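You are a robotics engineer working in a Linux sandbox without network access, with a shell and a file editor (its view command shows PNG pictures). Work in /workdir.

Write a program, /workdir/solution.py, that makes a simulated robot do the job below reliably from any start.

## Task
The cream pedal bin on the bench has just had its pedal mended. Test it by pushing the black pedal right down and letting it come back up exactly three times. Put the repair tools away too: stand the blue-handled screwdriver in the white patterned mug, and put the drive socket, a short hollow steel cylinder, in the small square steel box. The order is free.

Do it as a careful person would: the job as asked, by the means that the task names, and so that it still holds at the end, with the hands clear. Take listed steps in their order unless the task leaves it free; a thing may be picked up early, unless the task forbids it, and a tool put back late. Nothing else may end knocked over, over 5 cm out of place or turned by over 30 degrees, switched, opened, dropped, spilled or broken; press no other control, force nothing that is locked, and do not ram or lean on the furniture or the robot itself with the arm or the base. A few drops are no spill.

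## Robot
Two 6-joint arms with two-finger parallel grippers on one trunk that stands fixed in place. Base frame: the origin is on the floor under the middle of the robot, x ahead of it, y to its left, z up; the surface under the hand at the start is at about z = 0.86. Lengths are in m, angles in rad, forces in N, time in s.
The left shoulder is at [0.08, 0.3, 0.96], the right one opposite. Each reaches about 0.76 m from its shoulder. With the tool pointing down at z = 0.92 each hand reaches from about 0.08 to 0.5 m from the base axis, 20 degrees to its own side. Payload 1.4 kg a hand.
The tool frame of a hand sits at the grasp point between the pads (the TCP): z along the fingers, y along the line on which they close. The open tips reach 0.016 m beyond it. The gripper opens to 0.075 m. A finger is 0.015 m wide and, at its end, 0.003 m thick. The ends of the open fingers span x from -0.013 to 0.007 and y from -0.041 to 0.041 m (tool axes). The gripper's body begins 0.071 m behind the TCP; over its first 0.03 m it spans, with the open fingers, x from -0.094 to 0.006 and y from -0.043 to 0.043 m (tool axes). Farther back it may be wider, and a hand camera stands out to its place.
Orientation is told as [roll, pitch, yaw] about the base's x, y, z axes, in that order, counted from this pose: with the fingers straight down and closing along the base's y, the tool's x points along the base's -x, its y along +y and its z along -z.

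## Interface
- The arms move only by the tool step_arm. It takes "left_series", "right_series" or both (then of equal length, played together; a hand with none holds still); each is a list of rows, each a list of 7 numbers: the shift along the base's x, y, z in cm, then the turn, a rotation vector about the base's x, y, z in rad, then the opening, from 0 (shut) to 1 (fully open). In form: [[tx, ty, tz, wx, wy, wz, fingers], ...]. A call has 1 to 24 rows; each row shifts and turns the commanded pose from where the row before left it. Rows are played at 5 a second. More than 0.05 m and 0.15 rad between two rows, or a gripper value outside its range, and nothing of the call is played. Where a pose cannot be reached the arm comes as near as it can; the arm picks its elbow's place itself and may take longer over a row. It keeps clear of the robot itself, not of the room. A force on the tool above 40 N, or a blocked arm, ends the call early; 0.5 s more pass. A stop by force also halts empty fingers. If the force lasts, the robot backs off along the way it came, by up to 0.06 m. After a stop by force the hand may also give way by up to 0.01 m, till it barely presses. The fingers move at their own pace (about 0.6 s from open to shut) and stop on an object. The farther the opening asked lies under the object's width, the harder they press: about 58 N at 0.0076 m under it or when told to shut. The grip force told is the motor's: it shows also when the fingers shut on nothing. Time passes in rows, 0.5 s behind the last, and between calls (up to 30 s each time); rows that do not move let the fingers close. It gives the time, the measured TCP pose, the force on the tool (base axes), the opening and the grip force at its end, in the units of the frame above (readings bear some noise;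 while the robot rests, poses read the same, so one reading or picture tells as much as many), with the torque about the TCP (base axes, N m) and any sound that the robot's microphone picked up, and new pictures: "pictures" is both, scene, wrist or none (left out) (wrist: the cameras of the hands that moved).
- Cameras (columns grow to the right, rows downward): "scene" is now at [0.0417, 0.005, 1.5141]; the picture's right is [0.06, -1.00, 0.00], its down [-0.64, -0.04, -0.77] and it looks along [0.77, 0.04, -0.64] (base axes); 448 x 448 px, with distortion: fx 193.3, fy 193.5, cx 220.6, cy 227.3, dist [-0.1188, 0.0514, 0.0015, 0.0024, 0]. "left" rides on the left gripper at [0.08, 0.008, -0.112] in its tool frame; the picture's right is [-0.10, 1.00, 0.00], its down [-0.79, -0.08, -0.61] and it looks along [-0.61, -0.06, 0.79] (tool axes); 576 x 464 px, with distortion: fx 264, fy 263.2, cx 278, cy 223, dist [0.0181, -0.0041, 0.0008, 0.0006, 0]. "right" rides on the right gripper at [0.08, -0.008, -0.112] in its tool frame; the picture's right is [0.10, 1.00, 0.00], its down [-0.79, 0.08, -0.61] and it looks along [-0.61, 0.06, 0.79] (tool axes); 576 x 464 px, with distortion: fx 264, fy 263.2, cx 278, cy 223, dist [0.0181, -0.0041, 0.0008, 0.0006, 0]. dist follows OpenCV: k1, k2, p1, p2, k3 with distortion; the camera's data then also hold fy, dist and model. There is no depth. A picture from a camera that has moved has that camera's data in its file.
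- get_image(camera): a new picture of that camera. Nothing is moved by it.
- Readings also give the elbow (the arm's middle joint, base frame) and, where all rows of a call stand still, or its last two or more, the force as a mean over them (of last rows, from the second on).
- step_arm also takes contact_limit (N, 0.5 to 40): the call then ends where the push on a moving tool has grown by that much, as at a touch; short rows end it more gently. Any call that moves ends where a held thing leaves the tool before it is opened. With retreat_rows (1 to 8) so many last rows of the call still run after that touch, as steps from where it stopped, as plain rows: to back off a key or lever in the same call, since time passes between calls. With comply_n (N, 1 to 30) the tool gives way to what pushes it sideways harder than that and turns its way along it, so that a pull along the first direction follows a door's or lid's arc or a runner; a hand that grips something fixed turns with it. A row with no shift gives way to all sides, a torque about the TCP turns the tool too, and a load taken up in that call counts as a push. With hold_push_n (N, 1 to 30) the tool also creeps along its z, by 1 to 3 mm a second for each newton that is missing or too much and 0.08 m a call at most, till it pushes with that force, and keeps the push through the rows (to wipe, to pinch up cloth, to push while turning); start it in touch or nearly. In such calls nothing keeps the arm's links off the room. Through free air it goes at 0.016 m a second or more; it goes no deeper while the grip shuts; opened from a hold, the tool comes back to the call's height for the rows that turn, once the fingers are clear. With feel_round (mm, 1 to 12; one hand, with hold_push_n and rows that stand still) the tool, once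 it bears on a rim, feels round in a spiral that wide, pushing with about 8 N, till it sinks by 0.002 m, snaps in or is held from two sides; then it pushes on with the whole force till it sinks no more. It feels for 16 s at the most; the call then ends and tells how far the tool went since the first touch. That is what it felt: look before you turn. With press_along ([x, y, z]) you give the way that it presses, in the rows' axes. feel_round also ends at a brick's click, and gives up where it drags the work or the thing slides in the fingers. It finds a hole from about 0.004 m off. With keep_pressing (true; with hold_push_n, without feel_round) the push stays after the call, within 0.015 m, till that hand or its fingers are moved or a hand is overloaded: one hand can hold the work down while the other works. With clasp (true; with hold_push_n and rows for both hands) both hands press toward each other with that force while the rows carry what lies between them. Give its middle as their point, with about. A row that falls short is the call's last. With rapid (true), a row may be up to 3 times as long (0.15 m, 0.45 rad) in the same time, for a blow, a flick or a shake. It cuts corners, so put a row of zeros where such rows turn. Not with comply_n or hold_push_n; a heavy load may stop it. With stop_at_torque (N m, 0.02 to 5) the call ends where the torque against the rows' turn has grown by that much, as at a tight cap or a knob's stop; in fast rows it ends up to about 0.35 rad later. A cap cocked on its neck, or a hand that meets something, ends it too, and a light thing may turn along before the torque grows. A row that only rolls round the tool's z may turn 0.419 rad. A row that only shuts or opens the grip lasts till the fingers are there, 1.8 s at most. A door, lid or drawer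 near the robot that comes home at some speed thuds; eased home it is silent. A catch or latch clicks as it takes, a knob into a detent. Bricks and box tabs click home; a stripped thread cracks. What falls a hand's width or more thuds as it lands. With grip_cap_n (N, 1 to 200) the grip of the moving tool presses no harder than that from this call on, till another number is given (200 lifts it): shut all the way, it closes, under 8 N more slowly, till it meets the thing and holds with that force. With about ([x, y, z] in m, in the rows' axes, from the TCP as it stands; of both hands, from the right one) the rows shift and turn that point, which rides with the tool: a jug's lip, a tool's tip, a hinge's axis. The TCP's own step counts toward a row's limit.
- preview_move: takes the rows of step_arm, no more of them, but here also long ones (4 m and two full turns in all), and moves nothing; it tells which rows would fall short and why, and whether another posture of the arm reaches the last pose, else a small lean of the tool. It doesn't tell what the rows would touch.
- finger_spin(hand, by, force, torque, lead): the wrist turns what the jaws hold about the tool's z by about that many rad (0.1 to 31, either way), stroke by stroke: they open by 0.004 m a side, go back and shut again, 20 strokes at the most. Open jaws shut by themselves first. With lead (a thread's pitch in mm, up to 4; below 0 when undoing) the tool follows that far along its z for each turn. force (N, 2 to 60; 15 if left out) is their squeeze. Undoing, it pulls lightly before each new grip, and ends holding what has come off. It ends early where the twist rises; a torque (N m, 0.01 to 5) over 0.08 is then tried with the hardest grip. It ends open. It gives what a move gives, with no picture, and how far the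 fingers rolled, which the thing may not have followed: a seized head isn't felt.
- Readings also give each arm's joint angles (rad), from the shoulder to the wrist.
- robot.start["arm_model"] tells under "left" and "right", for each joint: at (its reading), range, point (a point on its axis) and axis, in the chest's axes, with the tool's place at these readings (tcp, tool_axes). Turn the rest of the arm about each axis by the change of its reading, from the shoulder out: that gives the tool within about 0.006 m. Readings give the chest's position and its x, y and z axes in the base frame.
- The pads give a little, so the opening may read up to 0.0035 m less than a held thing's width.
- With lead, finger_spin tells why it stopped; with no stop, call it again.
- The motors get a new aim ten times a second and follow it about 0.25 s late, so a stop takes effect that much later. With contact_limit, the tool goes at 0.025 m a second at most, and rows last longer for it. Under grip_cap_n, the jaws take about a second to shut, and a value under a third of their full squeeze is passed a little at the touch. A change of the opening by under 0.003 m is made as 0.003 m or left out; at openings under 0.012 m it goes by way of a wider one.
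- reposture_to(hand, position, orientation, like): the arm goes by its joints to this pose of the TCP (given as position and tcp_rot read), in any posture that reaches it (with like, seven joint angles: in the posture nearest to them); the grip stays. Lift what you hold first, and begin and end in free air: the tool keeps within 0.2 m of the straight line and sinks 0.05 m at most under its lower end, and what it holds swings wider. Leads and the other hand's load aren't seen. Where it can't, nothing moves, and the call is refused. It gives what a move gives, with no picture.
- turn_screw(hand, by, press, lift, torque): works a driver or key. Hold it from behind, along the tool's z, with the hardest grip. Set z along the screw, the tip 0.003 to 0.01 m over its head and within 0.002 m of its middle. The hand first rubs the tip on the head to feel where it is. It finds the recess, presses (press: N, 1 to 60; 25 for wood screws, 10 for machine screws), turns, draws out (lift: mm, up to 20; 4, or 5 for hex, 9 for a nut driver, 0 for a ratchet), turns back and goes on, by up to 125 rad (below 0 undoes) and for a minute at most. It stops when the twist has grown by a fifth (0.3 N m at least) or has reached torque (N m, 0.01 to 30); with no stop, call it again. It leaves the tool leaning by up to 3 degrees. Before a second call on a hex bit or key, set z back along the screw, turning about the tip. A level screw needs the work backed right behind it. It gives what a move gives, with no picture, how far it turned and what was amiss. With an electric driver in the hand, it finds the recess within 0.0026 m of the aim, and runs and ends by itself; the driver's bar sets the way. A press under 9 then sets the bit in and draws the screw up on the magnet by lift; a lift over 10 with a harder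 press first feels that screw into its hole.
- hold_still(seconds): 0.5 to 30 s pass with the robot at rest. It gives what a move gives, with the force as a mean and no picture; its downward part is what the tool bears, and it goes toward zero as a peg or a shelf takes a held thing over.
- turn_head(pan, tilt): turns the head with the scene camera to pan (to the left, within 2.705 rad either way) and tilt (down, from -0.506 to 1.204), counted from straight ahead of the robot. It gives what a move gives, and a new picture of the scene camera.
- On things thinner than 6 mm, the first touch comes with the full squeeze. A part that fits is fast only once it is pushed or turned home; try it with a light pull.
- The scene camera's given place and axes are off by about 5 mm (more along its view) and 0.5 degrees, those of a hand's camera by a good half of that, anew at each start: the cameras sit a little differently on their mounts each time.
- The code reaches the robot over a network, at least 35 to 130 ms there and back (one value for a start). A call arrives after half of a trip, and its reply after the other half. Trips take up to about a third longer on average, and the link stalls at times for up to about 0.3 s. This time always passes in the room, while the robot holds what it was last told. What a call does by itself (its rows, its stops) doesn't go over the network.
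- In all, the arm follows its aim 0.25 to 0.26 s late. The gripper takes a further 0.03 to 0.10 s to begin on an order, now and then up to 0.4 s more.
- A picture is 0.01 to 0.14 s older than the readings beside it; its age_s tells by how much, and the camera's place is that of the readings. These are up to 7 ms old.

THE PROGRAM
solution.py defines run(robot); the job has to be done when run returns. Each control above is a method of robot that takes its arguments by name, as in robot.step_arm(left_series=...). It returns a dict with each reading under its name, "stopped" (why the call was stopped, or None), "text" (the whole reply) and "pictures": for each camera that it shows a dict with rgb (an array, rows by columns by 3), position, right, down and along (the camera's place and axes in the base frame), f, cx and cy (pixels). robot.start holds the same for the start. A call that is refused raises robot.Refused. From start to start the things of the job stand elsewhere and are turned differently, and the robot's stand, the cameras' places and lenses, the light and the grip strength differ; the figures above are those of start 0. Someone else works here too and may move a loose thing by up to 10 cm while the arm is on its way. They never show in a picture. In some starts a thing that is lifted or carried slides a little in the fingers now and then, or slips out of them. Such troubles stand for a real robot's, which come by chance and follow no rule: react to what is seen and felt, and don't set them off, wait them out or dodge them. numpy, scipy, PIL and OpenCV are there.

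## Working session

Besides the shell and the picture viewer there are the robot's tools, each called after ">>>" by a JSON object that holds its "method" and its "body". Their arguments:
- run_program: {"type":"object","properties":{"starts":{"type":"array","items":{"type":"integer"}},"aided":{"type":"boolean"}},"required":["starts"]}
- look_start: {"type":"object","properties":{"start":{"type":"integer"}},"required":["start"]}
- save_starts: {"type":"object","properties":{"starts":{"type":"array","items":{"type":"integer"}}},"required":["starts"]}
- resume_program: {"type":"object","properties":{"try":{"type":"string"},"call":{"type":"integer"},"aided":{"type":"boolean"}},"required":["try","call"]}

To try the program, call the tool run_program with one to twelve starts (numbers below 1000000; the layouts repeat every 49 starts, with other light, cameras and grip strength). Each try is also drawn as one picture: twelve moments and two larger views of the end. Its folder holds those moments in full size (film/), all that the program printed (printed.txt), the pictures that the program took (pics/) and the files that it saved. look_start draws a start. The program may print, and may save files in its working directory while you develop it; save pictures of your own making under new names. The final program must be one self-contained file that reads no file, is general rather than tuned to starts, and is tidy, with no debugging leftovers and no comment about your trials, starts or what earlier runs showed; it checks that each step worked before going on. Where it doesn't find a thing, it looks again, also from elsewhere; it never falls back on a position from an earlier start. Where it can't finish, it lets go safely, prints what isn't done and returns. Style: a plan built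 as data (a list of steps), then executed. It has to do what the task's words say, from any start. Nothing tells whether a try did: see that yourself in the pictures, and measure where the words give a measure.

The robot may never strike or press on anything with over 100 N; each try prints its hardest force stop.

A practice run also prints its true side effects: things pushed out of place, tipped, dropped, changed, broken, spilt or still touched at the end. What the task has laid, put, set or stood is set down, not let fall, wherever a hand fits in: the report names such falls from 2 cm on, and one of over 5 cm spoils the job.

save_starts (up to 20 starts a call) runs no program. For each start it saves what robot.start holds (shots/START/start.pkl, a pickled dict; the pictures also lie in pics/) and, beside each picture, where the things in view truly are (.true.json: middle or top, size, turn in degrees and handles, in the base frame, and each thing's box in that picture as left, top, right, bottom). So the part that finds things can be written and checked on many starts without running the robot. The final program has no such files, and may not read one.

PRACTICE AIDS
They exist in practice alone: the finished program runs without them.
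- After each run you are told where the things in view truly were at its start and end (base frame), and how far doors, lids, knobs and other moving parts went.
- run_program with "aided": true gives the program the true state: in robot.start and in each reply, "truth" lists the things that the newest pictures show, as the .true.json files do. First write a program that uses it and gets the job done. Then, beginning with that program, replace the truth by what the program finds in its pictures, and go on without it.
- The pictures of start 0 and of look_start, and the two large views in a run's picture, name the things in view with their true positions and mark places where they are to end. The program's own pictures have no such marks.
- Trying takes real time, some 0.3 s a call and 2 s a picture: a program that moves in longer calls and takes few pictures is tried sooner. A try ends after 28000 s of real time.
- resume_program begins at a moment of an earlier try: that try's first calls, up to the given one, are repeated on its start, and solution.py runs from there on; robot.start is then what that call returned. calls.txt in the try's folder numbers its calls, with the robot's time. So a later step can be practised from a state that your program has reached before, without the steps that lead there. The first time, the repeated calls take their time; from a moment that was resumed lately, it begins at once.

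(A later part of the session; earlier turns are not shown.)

View /workdir/viz/w0.png

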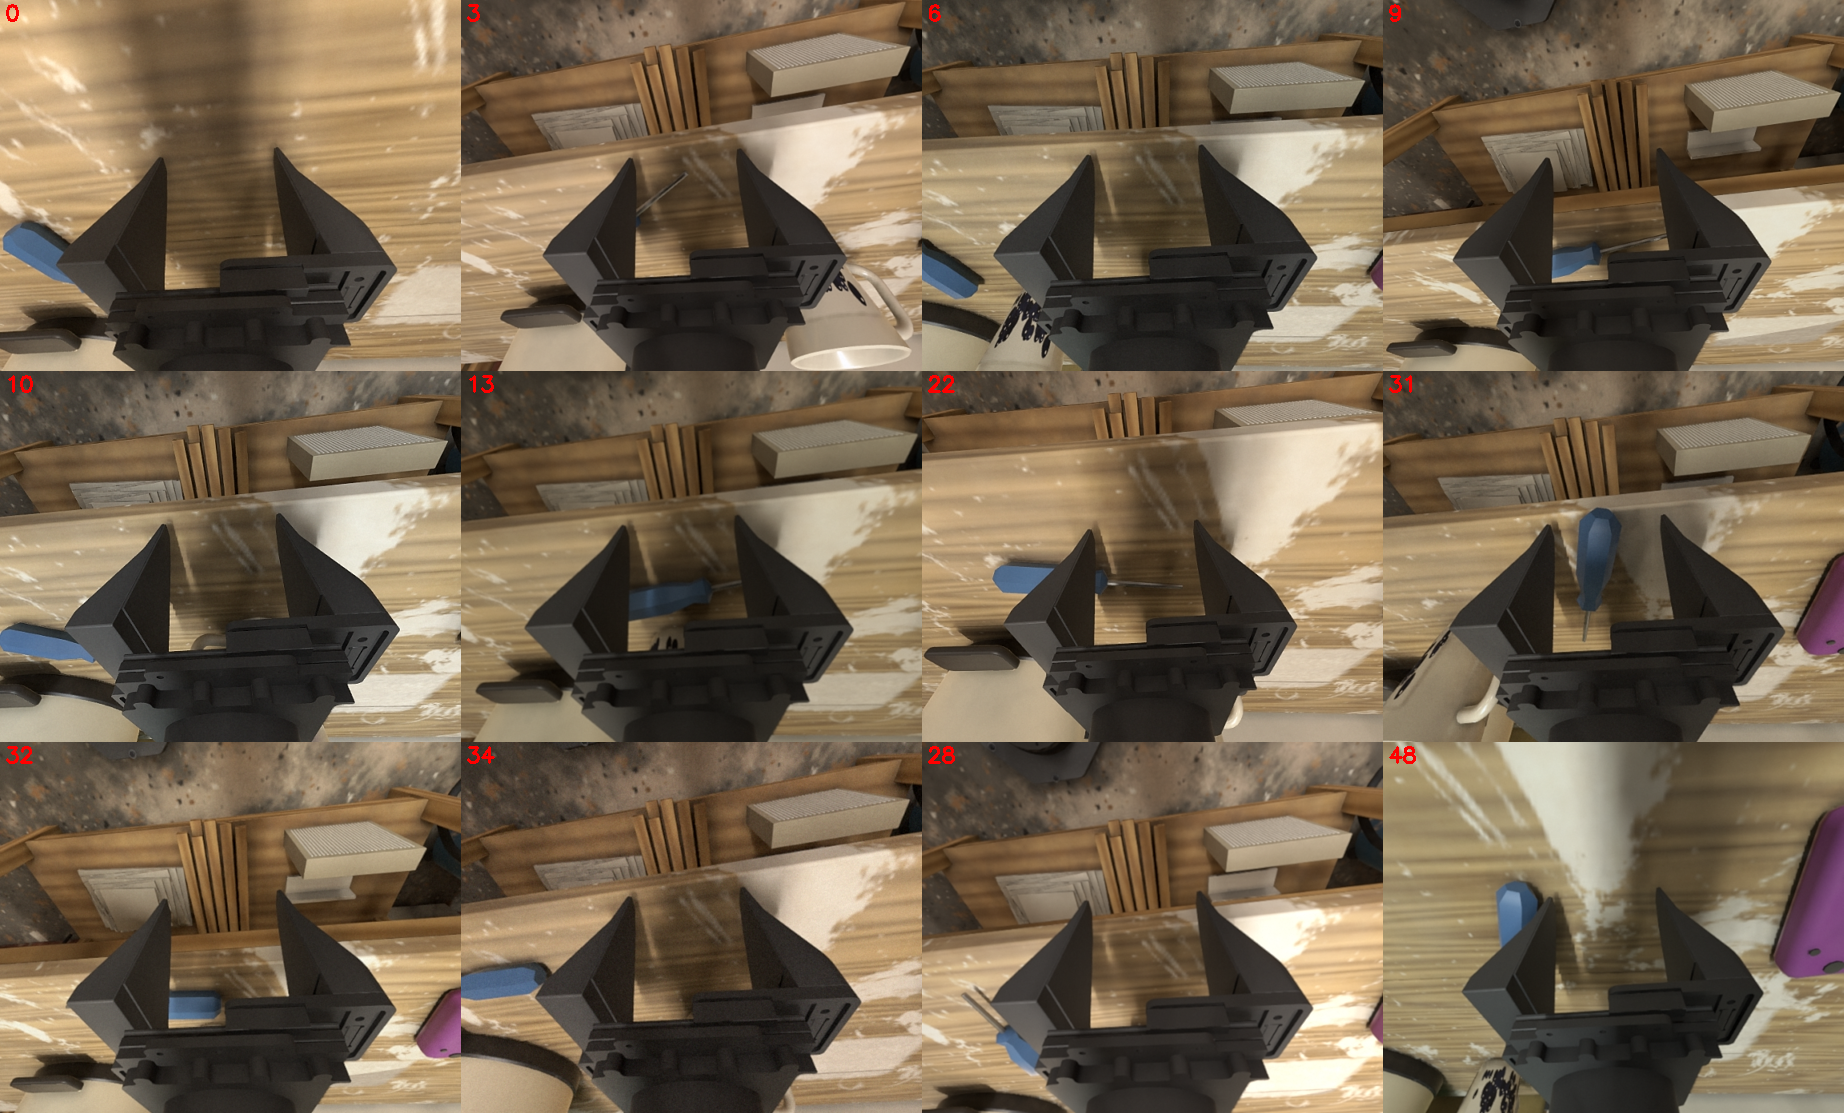

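View /workdir/viz/w1.png

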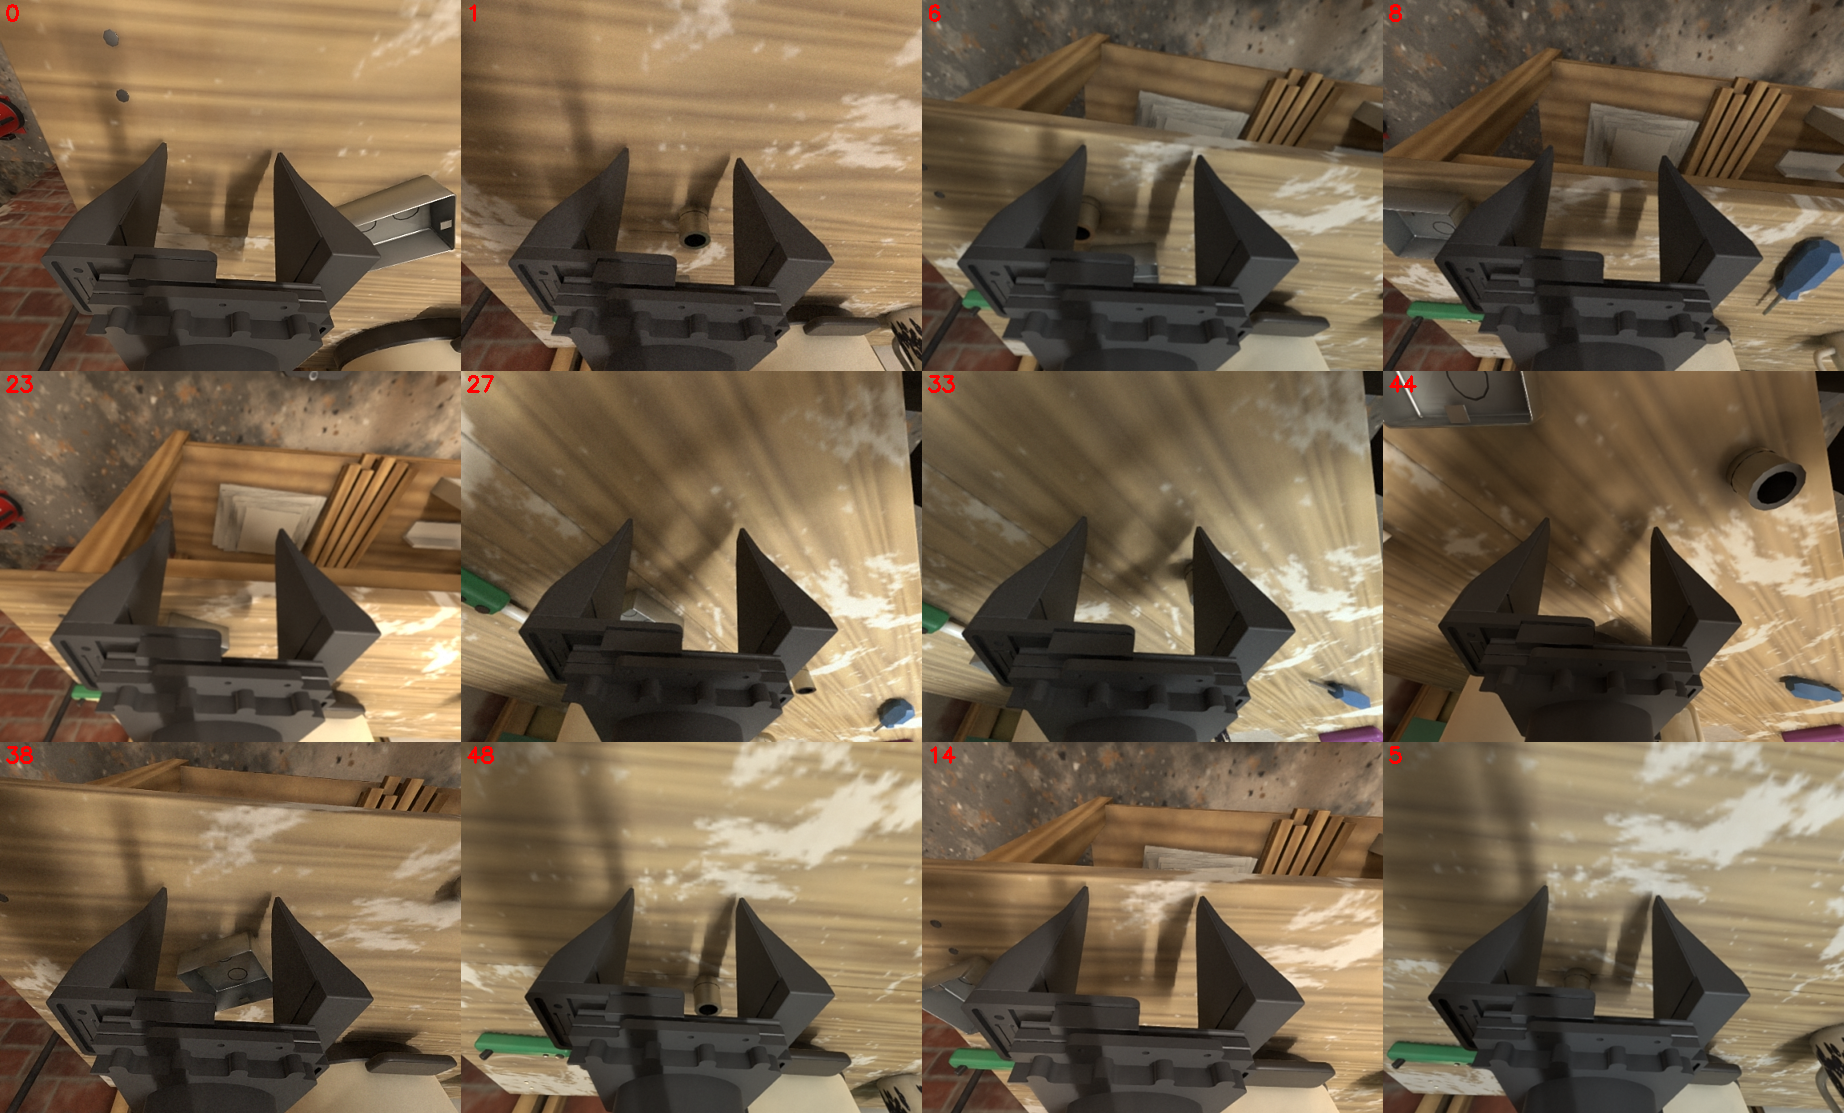

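```bash
cd /workdir; cat > kin.py <<'E'
import numpy as np
from scipy.spatial.transform import Rotation as Rot
DOWN=np.diag([-1.,1.,-1.])
def rot(v): return Rot.from_rotvec(v).as_matrix()
def rvec(R): return Rot.from_matrix(R).as_rotvec()
def R_of(rpy): return Rot.from_euler('xyz',rpy).as_matrix()@DOWN
def rpy_of(R): return Rot.from_matrix(R@DOWN).as_euler('xyz')
def poe(model,q,chest=np.array([0,0,0.96])):
    R=np.eye(3);t=np.zeros(3);pts=[];axs=[]
    for a,p,q0,qq in zip(model['axis'],model['point'],model['at'],q):
        a=np.array(a);p=np.array(p)
        pts.append(R@p+t+chest);axs.append(R@a)
        if np.linalg.norm(a)<.5: continue
        r=rot(a/np.linalg.norm(a)*(qq-q0))
        t=R@(p-r@p)+t;R=R@r
    return R@np.array(model['tcp'])+t+chest,R@np.array(model['tool_axes']).T,np.array(pts),np.array(axs)
E
python3 - <<'E'
import pickle,numpy as np
from kin import *
np.set_printoptions(precision=4,suppress=True,linewidth=150)
for s in [0,1,26,44]:
    d=pickle.load(open(f'shots/{s}/start.pkl','rb'))
    for h in ['left','right']:
        m=d['arm_model'][h]
        p,R,pts,axs=poe(m,[0,0,0,np.pi/2,0,np.pi/2,0])
        print(s,h,p,R.round(4).tolist()); 
        if s==0: print(pts,axs)
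        p,R,_,_=poe(m,d[h+'_joint angles']); print('   ',p-d[h+'_position'],rpy_of(R)-d[h+'_tcp_rot'])
        c=d['pictures'][h]; Rt=R_of(d[h+'_tcp_rot'])
        print('   cam',Rt.T@(c['position']-d[h+'_position']),Rt.T@c['along'],Rt.T@c['right'],c['f'],c['cx'],c['cy'],c['dist'])
from PIL import Image
import cv2
ims=[]
for s,box in [(9,(60,130,200,290)),(21,(60,160,200,320)),(47,(60,200,200,360)),(37,(280,150,420,310))]:
    im=pickle.load(open(f'shots/{s}/start.pkl','rb'))['pictures']['scene']['rgb'][box[1]:box[3],box[0]:box[2]]
    im=(255*(im/255.)**0.6).astype(np.uint8)
    ims.append(cv2.resize(im,None,fx=3,fy=3,interpolation=cv2.INTER_CUBIC))
Image.fromarray(np.hstack(ims)).save('viz/a.png')
E
```

```text
0 left [0.5653 0.3    1.2401] [[0.0001, 0.0001, 1.0], [-0.0, 1.0, -0.0], [-1.0, -0.0001, 0.0001]]
[[0.06   0.3    0.9191]
 [0.08   0.2999 0.96  ]
 [0.08   0.2999 0.96  ]
 [0.08   0.3    1.224 ]
 [0.3249 0.2999 1.284 ]
 [0.399  0.3    1.3235]
 [0.4342 0.3    1.2841]] [[ 0.      0.     -1.    ]
 [ 0.0001  1.      0.    ]
 [ 0.      0.      0.    ]
 [ 0.0001  1.      0.    ]
 [ 0.0001  1.     -0.    ]
 [-0.0001  0.      1.    ]
 [-1.      0.     -0.0001]]
    [-0.0001  0.      0.0001] [ 0.0002 -0.0007 -0.    ]
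   cam [ 0.0806  0.0082 -0.1115] [-0.6101 -0.0607  0.79  ] [-0.0989  0.9951  0.0001] 264.0 278.0 223.0 [ 0.0181 -0.0041  0.0008  0.0006  0.    ]
0 right [ 0.5654 -0.2999  1.24  ] [[-0.0001, -0.0001, 1.0], [0.0001, 1.0, 0.0], [-1.0, -0.0, -0.0001]]
[[ 0.06   -0.3     0.9191]
 [ 0.08   -0.3     0.96  ]
 [ 0.08   -0.3     0.96  ]
 [ 0.08   -0.3     1.224 ]
 [ 0.325  -0.2999  1.284 ]
 [ 0.399  -0.3     1.3235]
 [ 0.4343 -0.3     1.284 ]] [[ 0.      0.      1.    ]
 [-0.      1.      0.    ]
 [ 0.      0.      0.    ]
 [-0.      1.      0.    ]
 [-0.      1.      0.    ]
 [-0.0001  0.     -1.    ]
 [ 1.      0.     -0.0001]]
    [0.0004 0.0001 0.0002] [-0.0002 -0.0015 -0.    ]
   cam [ 0.0796 -0.0086 -0.1103] [-0.609   0.0597  0.7909] [ 0.0966  0.9953 -0.0008] 264.0 278.0 223.0 [ 0.0181 -0.0041  0.0008  0.0006  0.    ]
1 left [0.5653 0.2999 1.24  ] [[-0.0001, 0.0001, 1.0001], [-0.0001, 1.0, -0.0], [-1.0, -0.0001, 0.0]]
    [ 0.0003 -0.0002 -0.0001] [ 0.0002 -0.0005 -0.0001]
   cam [ 0.0803  0.0073 -0.1118] [-0.6094 -0.0594  0.7907] [-0.0969  0.9952  0.0002] 264.0 278.0 223.0 [ 0.0181 -0.0041  0.0008  0.0006  0.    ]
1 right [ 0.5653 -0.3001  1.2401] [[0.0, 0.0001, 1.0], [-0.0001, 1.0, -0.0001], [-1.0, -0.0001, 0.0]]
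    [0.0003 0.0001 0.0004] [-0.0002 -0.0006 -0.002 ]
   cam [ 0.0795 -0.0069 -0.1105] [-0.609   0.0588  0.7912] [0.0972 0.9953 0.0009] 264.0 278.0 223.0 [ 0.0181 -0.0041  0.0008  0.0006  0.    ]
26 left [0.5652 0.3    1.24  ] [[-0.0001, -0.0, 1.0], [0.0001, 1.0, 0.0], [-1.0, 0.0, -0.0001]]
    [ 0.0001 -0.0002 -0.0002] [-0.0012  0.0001 -0.0001]
   cam [ 0.0804  0.0078 -0.1113] [-0.6094 -0.0606  0.7905] [-0.0985  0.9951  0.0002] 264.0 278.0 223.0 [ 0.0181 -0.0041  0.0008  0.0006  0.    ]
26 right [ 0.5653 -0.3001  1.24  ] [[-0.0001, -0.0, 1.0], [0.0001, 1.0, 0.0], [-1.0, 0.0001, -0.0001]]
    [0.     0.0001 0.0002] [-0.0001 -0.0015 -0.0021]
   cam [ 0.0792 -0.0077 -0.1105] [-0.6094  0.0581  0.7907] [0.096  0.9954 0.0008] 264.0 278.0 223.0 [ 0.0181 -0.0041  0.0008  0.0006  0.    ]
44 left [0.5653 0.3    1.2399] [[-0.0001, -0.0, 1.0], [0.0, 1.0, 0.0], [-1.0, 0.0, -0.0001]]
    [ 0.0001  0.0001 -0.0002] [0.0001 0.0005 0.0021]
   cam [ 0.0796  0.0073 -0.1116] [-0.6085 -0.0594  0.7914] [-0.0958  0.9953  0.001 ] 264.0 278.0 223.0 [ 0.0181 -0.0041  0.0008  0.0006  0.    ]
44 right [ 0.5653 -0.3001  1.24  ] [[0.0001, -0.0, 1.0], [0.0001, 1.0, -0.0001], [-1.0, 0.0001, 0.0001]]
    [ 0.     -0.0001  0.0002] [-0.0022 -0.0008  0.0001]
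   cam [ 0.0803 -0.0068 -0.1106] [-0.6091  0.0579  0.791 ] [0.0977 0.9952 0.0024] 264.0 278.0 223.0 [ 0.0181 -0.0041  0.0008  0.0006  0.    ]
```

View /workdir/viz/a.png

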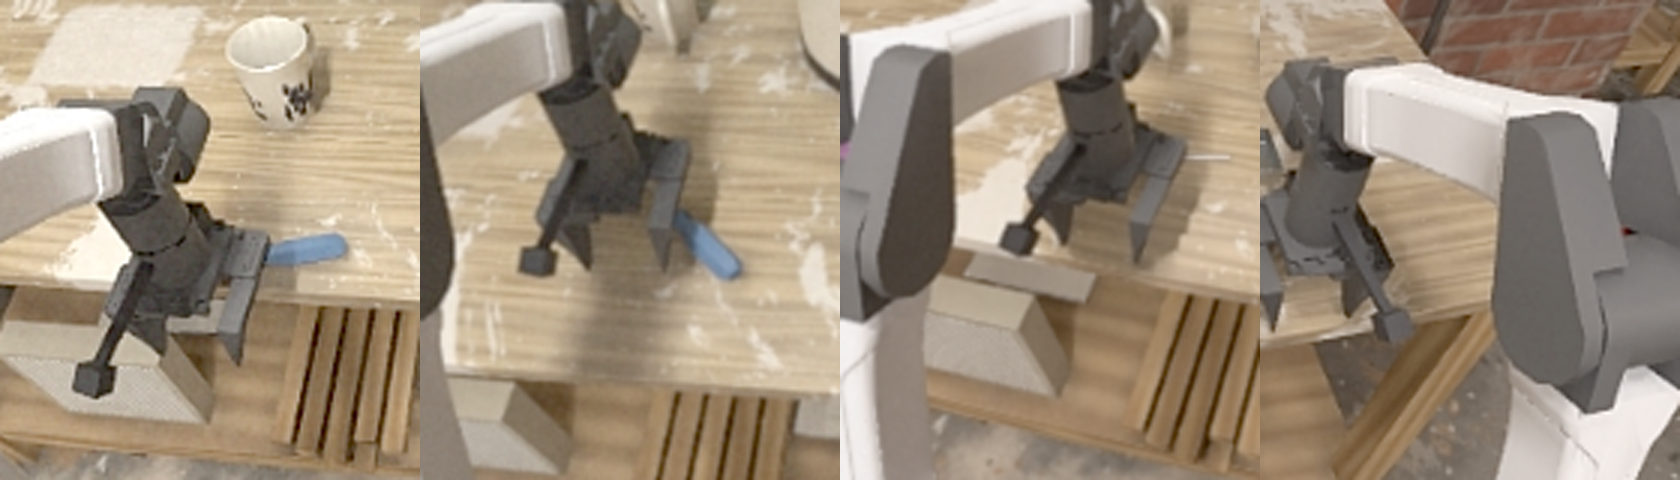

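```bash
cd /workdir; cat >> kin.py <<'E'

# closed form model; q = 6 angles in the right arm's sense (left mirrors 1,5,6)
UP,FA,FB,L45,TZ,TX=0.264,0.245,0.06,0.074,0.1663,0.044
FORE=np.hypot(FA,FB);FANG=np.arctan2(FB,FA)
LO=np.array([-2.583,-1.5359,0.0349,-1.5359,0.0349,-2.0595]);HI=np.array([3.019,2.0595,3.0543,1.5359,3.1067,2.0595])
def base(h): return np.array([0.06,0.3 if h=='left' else -0.3,0.96])
def sgn(h): return -1. if h=='left' else 1.
def fk(h,q):
    s=sgn(h);q=np.asarray(q,float)
    a=s*q[0];u=np.array([np.cos(a),np.sin(a),0]);n=np.array([-np.sin(a),np.cos(a),0]);Z=np.array([0,0,1.])
    d=lambda ang: np.sin(ang)*u+np.cos(ang)*Z
    sh=base(h)+0.02*u;el=sh+UP*d(q[1]);j4=el+FORE*d(q[1]+q[2]-FANG)
    e=d(q[1]+q[2]+q[3]);up=d(q[1]+q[2]+q[3]-np.pi/2)
    w=j4+L45*e
    b=-s*(q[4]-np.pi/2)
    z=np.cos(b)*e+np.sin(b)*n;y0=-np.sin(b)*e+np.cos(b)*n;x0=-up
    c=s*q[5]
    x=np.cos(c)*x0+np.sin(c)*y0;y=-np.sin(c)*x0+np.cos(c)*y0
    return w+TZ*z+TX*x,np.stack([x,y,z],1),np.array([sh,el,j4,w])
def ik(h,p,R):
    """vectorised; returns q (...,6) and margin (...): least distance to a joint limit"""
    s=sgn(h);p=np.asarray(p,float);R=np.asarray(R,float)
    x,z=R[...,0],R[...,2]
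    w=p-TZ*z-TX*x-base(h)
    a=np.arctan2(w[...,1],w[...,0]);o=np.zeros_like(a)
    u=np.stack([np.cos(a),np.sin(a),o],-1);n=np.stack([-np.sin(a),np.cos(a),o],-1)
    zu,zn,zz=(z*u).sum(-1),(z*n).sum(-1),z[...,2]
    b=np.arcsin(np.clip(zn,-1,1));ph=np.arctan2(zu,zz);ph=np.where(ph<-np.pi/2,ph+2*np.pi,ph)
    r=(w*u).sum(-1)-0.02-L45*np.sin(ph);hh=w[...,2]-L45*np.cos(ph)
    D=np.hypot(r,hh);ce=(D*D-UP*UP-FORE*FORE)/(2*UP*FORE)
    el=np.arccos(np.clip(ce,-1,1))
    q2=np.arctan2(r,hh)-np.arctan2(FORE*np.sin(el),UP+FORE*np.cos(el));q3=el+FANG;q4=ph-q2-q3
    Z=np.array([0,0,1.])
    e=np.sin(ph)[...,None]*u+np.cos(ph)[...,None]*Z;x0=np.cos(ph)[...,None]*u-np.sin(ph)[...,None]*Z
    y0=-np.sin(b)[...,None]*e+np.cos(b)[...,None]*n
    c=np.arctan2((x*y0).sum(-1),(x*x0).sum(-1))
    q=np.stack([s*a,q2,q3,q4,np.pi/2-s*b,s*c],-1)
    m=np.minimum(q-LO,HI-q).min(-1)
    m=np.minimum(m,np.where(ce<1,el,-(D-UP-FORE)*10))
    return q,m
def q6(r,h): return np.delete(np.array(r[h+'_joint angles']),2)
def toolR(az,tilt,roll=0):
    return rot([0,0,az])@rot([0,-tilt,0])@DOWN@rot([0,0,roll])
E
python3 - <<'E'
import pickle,numpy as np
from kin import *
np.set_printoptions(precision=4,suppress=True,linewidth=150)
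d=pickle.load(open(f'shots/0/start.pkl','rb'))
rng=np.random.default_rng(0)
for h in ['left','right']:
    for i in range(4):
        q=np.array([rng.uniform(-1,1),rng.uniform(0,1),rng.uniform(.5,2),rng.uniform(-1,1),rng.uniform(.3,2.8),rng.uniform(-2,2)])
        p,R,_=fk(h,q);p2,R2,_,_=poe(d['arm_model'][h],np.insert(q,2,0))
        print(p-p2,rvec(R@R2.T),ik(h,p,R)[0]-q,ik(h,p,R)[1])
E
cat > solution.py <<'E'
import sys,os,pickle,time
import numpy as np
print(os.getcwd())
sys.path.insert(0,'/workdir')
from kin import *
np.set_printoptions(precision=4,suppress=True,linewidth=170)
def run(robot):
    LOG=[]
    S=robot.start
    cmd={h:(np.array(S[h+'_position']),R_of(S[h+'_tcp_rot'])) for h in ('left','right')}
    def go(h,p,R,pic='none',grip=1.0,**kw):
        p0,R0=cmd[h];q0=ik(h,p0,R0)[0];q1,m=ik(h,np.array(p),R)
        if m<0: print('unreach',p,m);return
        n=1
        while True:
            P=[fk(h,q0+(q1-q0)*k/n)[:2] for k in range(n+1)];P[0]=(p0,R0)
            rows=[list((b[0]-a[0])*100)+list(rvec(b[1]@a[1].T))+[grip] for a,b in zip(P,P[1:])]
            A=np.array(rows)
            if np.linalg.norm(A[:,:3],axis=1).max()<4.5 and np.linalg.norm(A[:,3:6],axis=1).max()<0.14: break
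            n+=1
        for i in range(0,n,24):
            t=time.time()
            r=robot.step_arm(**{h+'_series':rows[i:i+24]},pictures=pic if i+24>=n else 'none',**kw)
        cmd[h]=(np.array(p),R)
        print(h,n,'t',r['t'],'dp',np.array(r[h+'_position'])-p,'dR',rvec(R_of(r[h+'_tcp_rot'])@R.T),'dq',q6(r,h)-q1,r[h+'_force'],r['stopped'],round(time.time()-t,2))
        LOG.append((h,np.array(p),R,r))
        return r
    for h in ('left','right'):
        r=go(h,cmd[h][0]+[-0.03,0,0.15],cmd[h][1])
    print(r['text']);print(r.keys())
    for h in ('left','right'):
        s=-sgn(h)
        go(h,[0.15,s*0.45,1.05],toolR(s*1.0,0.0))
    for pan,tilt in [(0,0.9),(0.3,0.7),(-0.3,0.7)]:
        r=robot.turn_head(pan=pan,tilt=tilt);LOG.append(('head',None,None,r))
    print(r['text'])
    for h in ('left','right'):
        s=-sgn(h)
        for p,az,tilt,roll in [((0.42,0.3,1.05),0,0,0),((0.42,0.3,0.95),0,0,0),((0.48,0.15,0.95),-0.3,0.2,0),((0.48,0.15,0.95),-0.3,0.2,1.5),((0.48,0.15,0.95),-0.3,0.2,-1.5),((0.48,0.15,0.95),-0.3,0.2,0),((0.52,0.05,0.97),-0.5,0.5,0),((0.52,0.05,0.97),-0.9,0.5,0),((0.52,0.05,0.97),-0.1,0.5,0),((0.55,0.25,1.0),0,0.6,0),((0.45,0.35,1.0),0,0.0,0),((0.42,0.3,0.95),0,0,0),((0.42,0.3,1.05),0,0,0)]:
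            go(h,[p[0],s*p[1],p[2]],toolR(s*az,tilt,s*roll),pic='wrist')
        go(h,[0.15,s*0.45,1.05],toolR(s*1.0,0.0))
    pickle.dump((S,LOG),open('log.pkl','wb'))
E
```

```text
[ 0.0002 -0.      0.    ] [0.0001 0.0001 0.    ] [-0. -0. -0.  0.  0.  0.] 0.32128927804411883
[-0.      0.     -0.0001] [-0.      0.0001  0.0001] [-0.  0.  0. -0.  0.  0.] 0.07045400068059227
[ 0.0001 -0.     -0.0001] [0.0001 0.0001 0.    ] [ 0.  0. -0.  0.  0. -0.] 0.6487526941252839
[ 0.0001  0.0001 -0.0001] [-0.      0.0001  0.0001] [ 0. -0.  0. -0.  0.  0.] 0.3023084988580244
[0.     0.     0.0001] [-0.     -0.0001  0.    ] [-0. -0.  0. -0.  0. -0.] 0.5742293224475403
[-0.0001 -0.0001  0.    ] [ 0.     -0.0001 -0.    ] [-0.  0. -0.  0.  0.  0.] 0.4624737496734434
[-0.     -0.      0.0001] [-0.     -0.0001 -0.    ] [ 0.  0. -0. -0.  0.  0.] 1.1532347260656264
[ 0.     -0.0001 -0.    ] [-0.     -0.0001 -0.    ] [-0. -0. -0.  0.  0.  0.] 0.755351295990415
```

>>> {"method": "run_program", "body": {"starts": [0], "aided": true}}

```text
start 0: the program crashed; ended at 0 s after 0 calls; force stops 0; side effects: none; picture: runs/005_start0/film.png
truly, at the start (base frame, m): pedal middle [0.618, 0.05, 0.899], turned to -0.0 degrees (shut 0.0, open 6.0); 70 mm blue screwdriver middle [0.529, 0.141, 0.873], turned 16.0 degrees; site mug top [0.757, 0.302, 0.866], turned 80.0 degrees; 19 mm drive socket middle [0.387, -0.068, 0.875], turned 139.0 degrees; steel back box top [0.458, -0.152, 0.863], turned 125.0 degrees; steel back box middle [0.458, -0.152, 0.872], turned 125.0 degrees; voltage pen middle [0.679, -0.288, 0.87], turned 85.0 degrees; patterned mug middle [0.76, 0.32, 0.913], turned 80.0 degrees
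truly, at the end (base frame, m): pedal middle [0.618, 0.05, 0.899], turned to -0.0 degrees (shut 0.0, open 6.0); 70 mm blue screwdriver middle [0.529, 0.141, 0.873], turned 16.0 degrees; site mug top [0.757, 0.302, 0.866], turned 80.0 degrees; 19 mm drive socket middle [0.387, -0.068, 0.875], turned 139.0 degrees; steel back box top [0.458, -0.152, 0.863], turned 125.0 degrees; steel back box middle [0.458, -0.152, 0.872], turned 125.0 degrees; voltage pen middle [0.679, -0.288, 0.87], turned 85.0 degrees; patterned mug middle [0.76, 0.32, 0.913], turned 80.0 degrees
truly, parts that move: pedal turns from 0 (shut) to 6 (open) degrees: -0 at the start, -0 to -0 on the way, -0 at the end
/workdir/runs/005_start0
unreach [0.3677 0.3004 1.0363] -0.06405835118818404
unreach [ 0.3688 -0.3032  1.0351] -0.05192862653404018
Traceback (most recent call last):
  File "solution.py", line 30, in run
    print(r['text']);print(r.keys())
          ~^^^^^^^^
TypeError: 'NoneType' object is not subscriptable
```

```bash
cd /workdir; python3 - <<'E'
s=open('solution.py').read()
s=s.replace("r=go(h,cmd[h][0]+[-0.03,0,0.15],cmd[h][1])","r=go(h,cmd[h][0]+[-0.03,0,0.15],toolR(0,0.3))")
s=s.replace("go(h,[0.15,s*0.45,1.05],toolR(s*1.0,0.0))","go(h,[0.17,s*0.47,1.05],toolR(s*1.0,0.4))")
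s=s.replace("((0.42,0.3,1.05),0,0,0)","((0.42,0.3,1.05),0,0.3,0)").replace("((0.45,0.35,1.0),0,0.0,0)","((0.45,0.35,1.0),0,0.1,0)")
s=s.replace("((0.48,0.15,0.95),-0.3,0.2","((0.48,0.15,0.96),-0.3,0.2")
open('solution.py','w').write(s)
from kin import *
for p,az,tilt,roll in [((0.17,0.47,1.05),1,0.4,0),((0.42,0.3,1.05),0,0.3,0),((0.42,0.3,0.95),0,0,0),((0.48,0.15,0.95),-0.3,0.2,0),((0.48,0.15,0.95),-0.3,0.2,1.5),((0.48,0.15,0.95),-0.3,0.2,-1.5),((0.52,0.05,0.97),-0.5,0.5,0),((0.52,0.05,0.97),-0.9,0.5,0),((0.52,0.05,0.97),-0.1,0.5,0),((0.55,0.25,1.0),0,0.6,0),((0.45,0.35,1.0),0,0.1,0)]:
    print(ik('left',p,toolR(az,tilt,roll)))
E
```

```text
(array([-0.99601451, -0.41831651,  1.87617357,  1.28373844,  1.57234835,
        0.00367088]), np.float64(0.25216156208937845))
(array([-0.        ,  0.27333478,  1.22170311,  1.34655477,  1.57079633,
       -0.        ]), np.float64(0.18934523268599657))
(array([-0.        ,  0.5225699 ,  1.28231747,  1.33670529,  1.57079633,
       -0.        ]), np.float64(0.19919470889370094))
(array([0.3420729 , 0.70634809, 0.97173825, 1.26367863, 1.57915255,
       0.0412352 ]), np.float64(0.27222137042054384))
(array([ 0.45061827,  0.53044975,  1.28670391,  1.12664438,  1.60061096,
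       -1.35234019]), np.float64(0.40925562363436785))
(array([0.24061629, 0.51239134, 1.31428515, 1.11525941, 1.55900527,
       1.44179732]), np.float64(0.4206405947308842))
(array([ 0.49763674,  0.74702166,  0.87136479,  1.02320739,  1.56966332,
       -0.00207395]), np.float64(0.5126926143573758))
(array([ 0.46470098,  0.79004245,  0.79078328,  1.10084101,  1.36722836,
       -0.38748674]), np.float64(0.4350589915182552))
(array([0.53060919, 0.78906431, 0.7926234 , 1.09911626, 1.77228075,
       0.38319748]), np.float64(0.43678373778998836))
(array([0.1151185 , 0.48565126, 1.20678905, 0.85224335, 1.6356992 ,
       0.09514519]), np.float64(0.6836566474654615))
(array([-0.11928396,  0.60115026,  0.94598193,  1.49516638,  1.55891574,
       -0.11869363]), np.float64(0.04073362133817482))
```

>>> {"method": "run_program", "body": {"starts": [0], "aided": true}}

```text
start 0: the program ran to its end; ended at 68 s after 35 calls; force stops 0; side effects: none; picture: runs/006_start0/film.png
truly, at the start (base frame, m): pedal middle [0.618, 0.05, 0.899], turned to -0.0 degrees (shut 0.0, open 6.0); 70 mm blue screwdriver middle [0.529, 0.141, 0.873], turned 16.0 degrees; site mug top [0.757, 0.302, 0.866], turned 80.0 degrees; 19 mm drive socket middle [0.387, -0.068, 0.875], turned 139.0 degrees; steel back box top [0.458, -0.152, 0.863], turned 125.0 degrees; steel back box middle [0.458, -0.152, 0.872], turned 125.0 degrees; voltage pen middle [0.679, -0.288, 0.87], turned 85.0 degrees; patterned mug middle [0.76, 0.32, 0.913], turned 80.0 degrees
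truly, at the end (base frame, m): pedal middle [0.618, 0.05, 0.899], turned to -0.0 degrees (shut 0.0, open 6.0); 70 mm blue screwdriver middle [0.529, 0.141, 0.873], turned 16.0 degrees; site mug top [0.757, 0.302, 0.866], turned 80.0 degrees; 19 mm drive socket middle [0.387, -0.068, 0.875], turned 139.0 degrees; steel back box top [0.458, -0.152, 0.863], turned 125.0 degrees
truly, parts that move: pedal turns from 0 (shut) to 6 (open) degrees: -0 at the start, -0 to -0 on the way, -0 at the end; pedal bin lid turns from 0 (shut) to 94 (open) degrees: -0 at the start, -0 to -0 on the way, -0 at the end; voltage pen switch turns from 0 (shut) to 40 (open) degrees: -0 at the start, -0 to -0 on the way, -0 at the end; stud finder switch turns from 0 (shut) to 40 (open) degrees: -0 at the start, -0 to -0 on the way, -0 at the end
4  0.0027 -0.0017 -0.0068 -0.009 ] [10.1, 1.0, 2.5] None 2.27
left 3 t 37.5 dp [-0.0013  0.0001 -0.0065] dR [-0.0038  0.016  -0.0032] dq [-0.003   0.0027  0.0223 -0.0096 -0.0048 -0.005 ] [4.0, 0.6, 1.3] None 3.33
left 9 t 39.9 dp [-0.0014 -0.0008  0.0003] dR [-0.0024  0.0037 -0.0062] dq [-0.004  -0.0007 -0.0022  0.0063 -0.0013 -0.0107] [2.0, 0.5, 2.8] None 4.16
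right 9 t 42.5 dp [-0.0014 -0.0013 -0.0001] dR [-0.    -0.007 -0.01 ] dq [-0.003  -0.0153  0.0213 -0.0136  0.0032  0.007 ] [-7.4, -0.5, -5.6] None 5.05
right 3 t 43.8 dp [ 0.0031 -0.0017  0.0055] dR [ 0.    -0.019  0.   ] dq [-0.003  -0.0076 -0.0153  0.0023  0.0002 -0.003 ] [5.9, -0.6, 3.3] None 2.82
right 4 t 45.2 dp [-0.0013 -0.0001  0.0014] dR [ 0.0037 -0.0051  0.0034] dq [-0.0001 -0.0134  0.0188 -0.0101 -0.0032 -0.0042] [-10.3, -4.6, -4.3] None 3.18
right 11 t 48.1 dp [ 0.0006 -0.0007 -0.0044] dR [-0.0024  0.0102 -0.0123] dq [-0.0016  0.0149 -0.0091  0.0044 -0.0016  0.0103] [6.7, 3.7, 3.5] None 4.68
right 22 t 53.1 dp [-0.0001 -0.0002 -0.0041] dR [-0.0081  0.007   0.0112] dq [ 0.0024  0.0094 -0.0004 -0.001   0.005  -0.0108] [9.5, 2.0, 3.4] None 9.01
right 11 t 56.0 dp [-0.0002 -0.0005  0.003 ] dR [ 0.0067 -0.0084 -0.0072] dq [-0.0021 -0.0104  0.0068 -0.0041 -0.0012  0.0058] [-1.7, -1.0, -1.3] None 4.93
right 3 t 57.3 dp [-0.0017 -0.002   0.0048] dR [-0.0019  0.0035 -0.006 ] dq [-0.0016 -0.002  -0.0184  0.0238  0.0033  0.0041] [-10.5, -6.2, -4.2] None 2.83
right 3 t 58.5 dp [-0.0003  0.0024  0.0043] dR [ 0.0035 -0.0084 -0.0014] dq [ 0.0043 -0.003  -0.0108  0.0042  0.0048  0.0055] [-12.6, -5.3, -4.9] None 2.78
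right 6 t 60.4 dp [ 0.     -0.0015 -0.0016] dR [0.0017 0.0092 0.0024] dq [-0.0056  0.0049 -0.0036  0.0059 -0.0093 -0.0042] [-8.3, -6.6, -3.2] None 3.53
right 5 t 62.0 dp [-0.0012 -0.0005 -0.0057] dR [-0.0017  0.015  -0.0011] dq [-0.0001  0.0063  0.0062  0.0008 -0.0007 -0.0011] [10.7, 1.1, 3.4] None 3.39
right 4 t 63.6 dp [-0.0017  0.0023  0.0016] dR [ 0.002  -0.006  -0.0028] dq [ 0.0043 -0.0152  0.017  -0.0082 -0.0019  0.0067] [-9.8, 1.7, -5.4] None 3.24
right 2 t 64.7 dp [ 0.0003 -0.0009 -0.0024] dR [0.004 0.013 0.001] dq [-0.003   0.0154 -0.0113  0.0093 -0.0038 -0.005 ] [8.2, 0.1, 2.2] None 2.45
right 3 t 65.9 dp [-0.002  -0.0008 -0.0057] dR [-0.     0.023  0.003] dq [-0.002   0.0077  0.0123  0.0024  0.0002 -0.005 ] [-4.4, -0.7, -5.3] None 2.57
right 9 t 68.3 dp [0.002  0.0001 0.0025] dR [0.0013 0.0053 0.0124] dq [ 0.012   0.0103 -0.0172  0.0093  0.0017 -0.0037] [1.8, -2.5, 3.7] None 3.85
```

```bash
cd /workdir; ls runs/006_start0 runs/006_start0/*/ | head -60 | tr '\n' ' '; head -50 runs/006_start0/printed.txt | cut -c1-400; head -5 runs/006_start0/calls.txt | cut -c1-300
```

```text
runs/006_start0: calls.txt film film.png log.pkl pics printed.txt solution.py  runs/006_start0/film/: 00_0s.png 01_5s.png 02_10s.png 03_11s.png 04_17s.png 05_25s.png 06_36s.png 07_42s.png 08_48s.png 09_53s.png 10_64s.png 11_68s.png  runs/006_start0/pics/: 000_left.json 000_left.png 000_right.json 000_right.png 000_scene.json 000_scene.png 006_scene.json 006_scene.png 007_scene.json 007_scene.png 008_scene.json 008_scene.png 009_left.json 009_left.png 010_left.json 010_left.png 011_left.json 011_left.png 013_left.json 013_left.png 014_left.json 014_left.png 016_left.json 016_left.png 017_left.json 017_left.png 018_left.json 018_left.png 020_left.json 020_left.png 021_left.json 021_left.png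 022_left.json 022_left.png 023_left.json 023_left.png /workdir/runs/006_start0
left 4 t 1.4 dp [ 0.001   0.     -0.0045] dR [ 0.     0.011 -0.002] dq [-0.0007  0.0103  0.0072 -0.0071 -0.0014 -0.0017] [2.5, 1.1, 0.0] None 2.3
right 4 t 2.8 dp [-0.0007 -0.0008 -0.0048] dR [-0.0019  0.012  -0.0036] dq [-0.0014  0.005   0.0148 -0.0054  0.0013  0.0011] [-0.2, 1.6, -2.8] None 2.4
t: 2.8
left_position: [0.3688, 0.3, 1.0319]
left_tcp_rot: [0.0, -0.289, -0.003]
left_force: [0.7, -0.1, -1.1]
left_ft_torque: [0.01, -0.03, -0.03]
left_opening: 0.0749
left_finger_force: 0.1
left_joint angles: [0.0, 0.058, 0.0, 1.55, 1.246, 1.569, -0.003]
left_elbow: [0.0951, 0.2999, 1.2238]
right_position: [0.3681, -0.304, 1.0303]
right_tcp_rot: [-0.002, -0.288, -0.003]
right_force: [-0.2, 1.6, -2.8]
right_ft_torque: [-0.01, -0.08, -0.07]
right_opening: 0.0749
right_finger_force: 0.0
right_joint angles: [-0.012, 0.056, 0.0, 1.559, 1.241, 1.569, -0.009]
right_elbow: [0.095, -0.3001, 1.2242]
right joints allow a turn about the tool's z of: [2.094, -2.094]
chest position: [0.0001, 0.0002, 0.9601]
chest axes: [[1.0, 0.0, 0.0], [0.0, 1.0, 0.0], [0.0, 0.0, 1.0]]
head pan, tilt: [0.056, 0.696]
dict_keys(['stopped', 'text', 't', 'left_position', 'left_tcp_rot', 'left_force', 'left_ft_torque', 'left_opening', 'left_finger_force', 'left_joint angles', 'left_elbow', 'right_position', 'right_tcp_rot', 'right_force', 'right_ft_torque', 'right_opening', 'right_finger_force', 'right_joint angles', 'right_elbow', "right joints allow a turn about the tool's z of", 'chest position', 'chest axes', 
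left 8 t 5.1 dp [0.0012 0.0025 0.0009] dR [ 0.0109 -0.0016 -0.008 ] dq [ 0.003   0.0013 -0.0022 -0.0097  0.0017 -0.0067] [3.1, 1.6, 3.5] None 3.79
right 8 t 7.3 dp [ 0.0009 -0.0011  0.0033] dR [-0.0082 -0.0021  0.0158] dq [ 0.001   0.0033 -0.0142  0.0023 -0.0033 -0.0137] [1.0, 0.1, -0.2] None 4.32
t: 11.5
left_position: [0.1708, 0.4726, 1.0506]
left_tcp_rot: [0.005, -0.408, 0.993]
left_force: [2.4, 1.9, 1.5]
left_ft_torque: [0.06, -0.03, -0.01]
left_opening: 0.0749
left_finger_force: 0.1
left_joint angles: [-0.997, -0.417, 0.0, 1.874, 1.274, 1.574, -0.003]
left_elbow: [0.0129, 0.227, 1.2008]
right_position: [0.1708, -0.471, 1.0531]
right_tcp_rot: [-0.004, -0.407, -0.984]
right_force: [1.4, -0.3, 1.4]
right_ft_torque: [-0.02, 0.01, 0.11]
right_opening: 0.0749
right_finger_force: 0.0
right_joint angles: [-0.995, -0.417, 0.0, 1.864, 1.288, 1.569, -0.01]
right_elbow: [0.0129, -0.227, 1.2011]
chest position: [0.0001, 0.0002, 0.9601]
chest axes: [[1.0, 0.0, 0.0], [0.0, 1.0, 0.0], [0.0, 0.0, 1.0]]
head pan, tilt: [-0.3, 0.7]
left 9 t 14.1 dp [-0.0003  0.0002 -0.0001] dR [-0.0019 -0.012   0.0034] dq [-0.002  -0.0153  0.0223 -0.0186  0.0002  0.002 ] [-5.3, 0.3, -5.0] None 4.95
left 3 t 15.3 dp [ 0.0027 -0.0002  0.0041] dR [-0.002 -0.017 -0.002] dq [ 0.     -0.0056 -0.0083 -0.0037 -0.0018 -0.003 ] [-1.4, -0.2, 0.5] None 2.53
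left 4 t 16.8 dp [0.001  0.0034 0.0019] dR [-0.0065 -0.0043 -0.001 ] dq [-0.0091 -0.0064  0.0068 -0.0041 -0.0062 -0.0102] [-8.8, 3.4, -2.9] None 2.57
1 1.4 s step_arm
2 2.8 s step_arm
3 5.1 s step_arm
4 7.3 s step_arm
5 8.6 s turn_head
```

View /workdir/runs/006_start0/film.png

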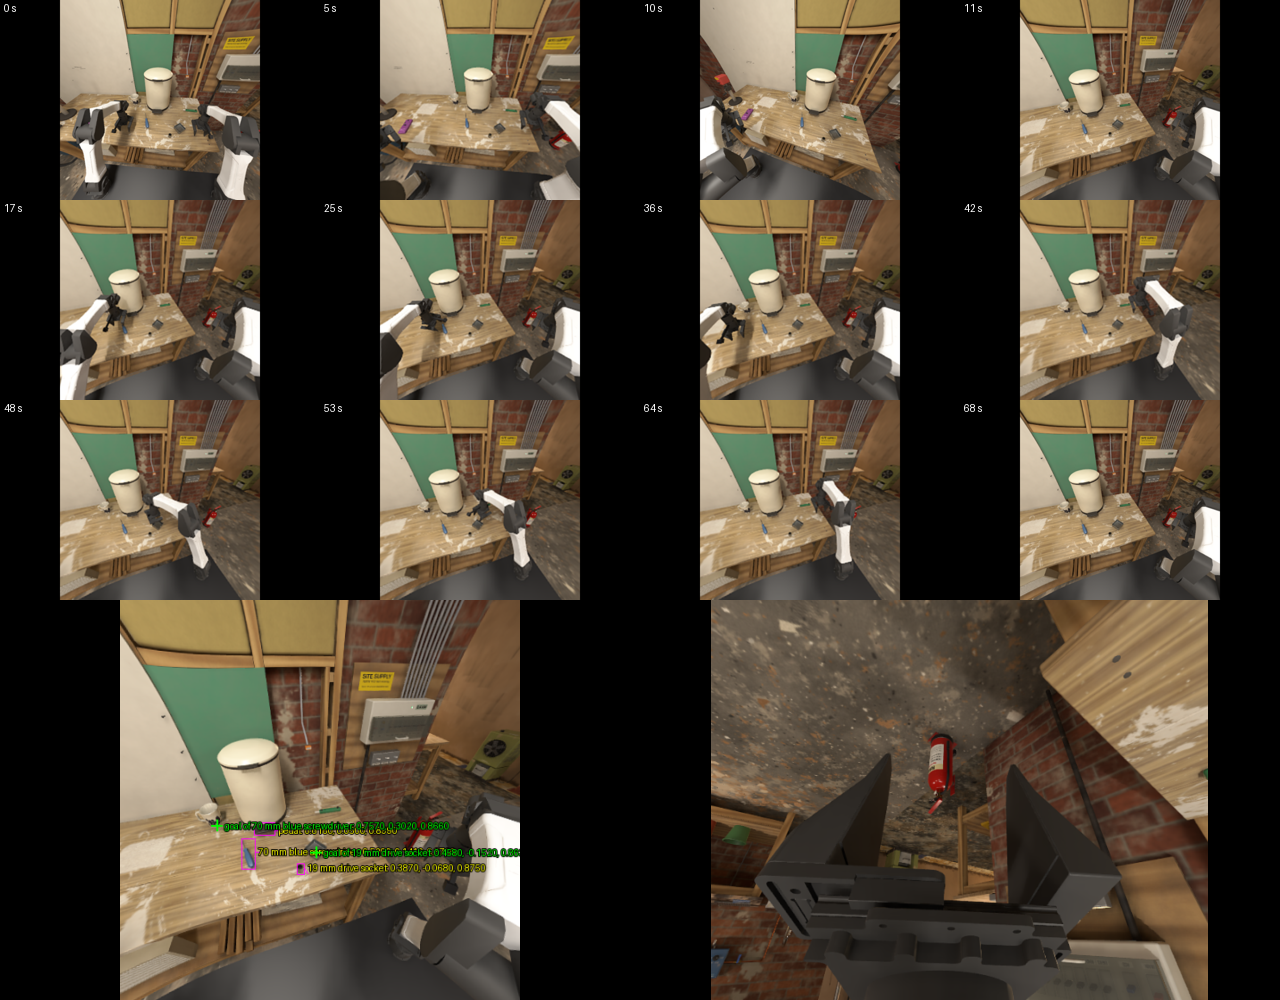

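```bash
cd /workdir; cat > vz.py <<'E'
import numpy as np,cv2,pickle
from PIL import Image
def grid(ims,name,cols=4,scale=1,labels=None):
    out=[]
    H=max(i.shape[0] for i in ims);W=max(i.shape[1] for i in ims)
    for k,im in enumerate(ims):
        if im.ndim==2: im=np.dstack([im]*3)
        im=np.clip(im,0,255).astype(np.uint8)
        c=np.zeros((H,W,3),np.uint8);c[:im.shape[0],:im.shape[1]]=im
        c=cv2.resize(c,None,fx=scale,fy=scale,interpolation=cv2.INTER_CUBIC if scale>1 else cv2.INTER_AREA)
        cv2.putText(c,str(labels[k] if labels else k),(4,16),0,0.55,(255,0,0),2);out.append(c)
    while len(out)%cols: out.append(out[0]*0)
    Image.fromarray(np.vstack([np.hstack(out[i:i+cols]) for i in range(0,len(out),cols)])).save(name)
E
python3 - <<'E'
from vz import *
S,LOG=pickle.load(open('runs/006_start0/log.pkl','rb'))
ims=[];lab=[]
for i,(h,p,R,r) in enumerate(LOG):
    for c,pic in r.get('pictures',{}).items():
        if i in (4,7,9,10,11,13,16,23,24,25,27,30): ims.append(pic['rgb']);lab.append(f'{i}{c}')
grid(ims,'viz/a.png',4,0.8,lab)
print(LOG[9][3]['truth'])
E
```

```text
[{'name': 'pedal', 'centre': [0.618, 0.05, 0.899], 'handles': [[0.615, 0.05, 0.904]], 'moves': 'turns', 'axis': [0.0, -1.0, 0.0], 'pivot': [0.863, 0.05, 0.896], 'now': -0.0, 'shut_open': [0.0, 6.0]}, {'name': '70 mm blue screwdriver', 'centre': [0.529, 0.141, 0.873], 'size': [0.17, 0.029, 0.025], 'yaw': 16.0, 'tilt': 0, 'foot_top_z': [0.86, 0.885]}, {'name': 'site mug', 'top': [0.757, 0.302, 0.866], 'size': [0.044, 0.044], 'yaw': 80.0}, {'name': '19 mm drive socket', 'centre': [0.387, -0.068, 0.875], 'size': [0.027, 0.027, 0.03], 'yaw': 139.0, 'tilt': 0, 'foot_top_z': [0.86, 0.89]}, {'name': 'steel back box', 'top': [0.458, -0.152, 0.863], 'size': [0.062, 0.062], 'yaw': 125.0},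 {'name': 'pedal bin', 'centre': [0.768, 0.05, 1.032], 'size': [0.25, 0.25, 0.345], 'yaw': -90.0, 'tilt': 0, 'foot_top_z': [0.86, 1.205]}, {'name': 'steel back box', 'centre': [0.458, -0.152, 0.872], 'size': [0.072, 0.072, 0.025], 'yaw': 125.0, 'tilt': 0, 'foot_top_z': [0.86, 0.885]}, {'name': 'patterned mug', 'centre': [0.76, 0.32, 0.913], 'size': [0.125, 0.086, 0.105], 'yaw': 80.0, 'tilt': 0, 'foot_top_z': [0.86, 0.965], 'handles': [[0.77, 0.375, 0.92]]}, {'name': 'pedal bin lid', 'centre': [0.767, 0.05, 1.223], 'handles': [[0.631, 0.05, 1.211]], 'moves': 'turns', 'axis': [0.0, 1.0, 0.0], 'pivot': [0.893, 0.05, 1.209], 'now': -0.0, 'shut_open': [0.0, 94.0]}]
```

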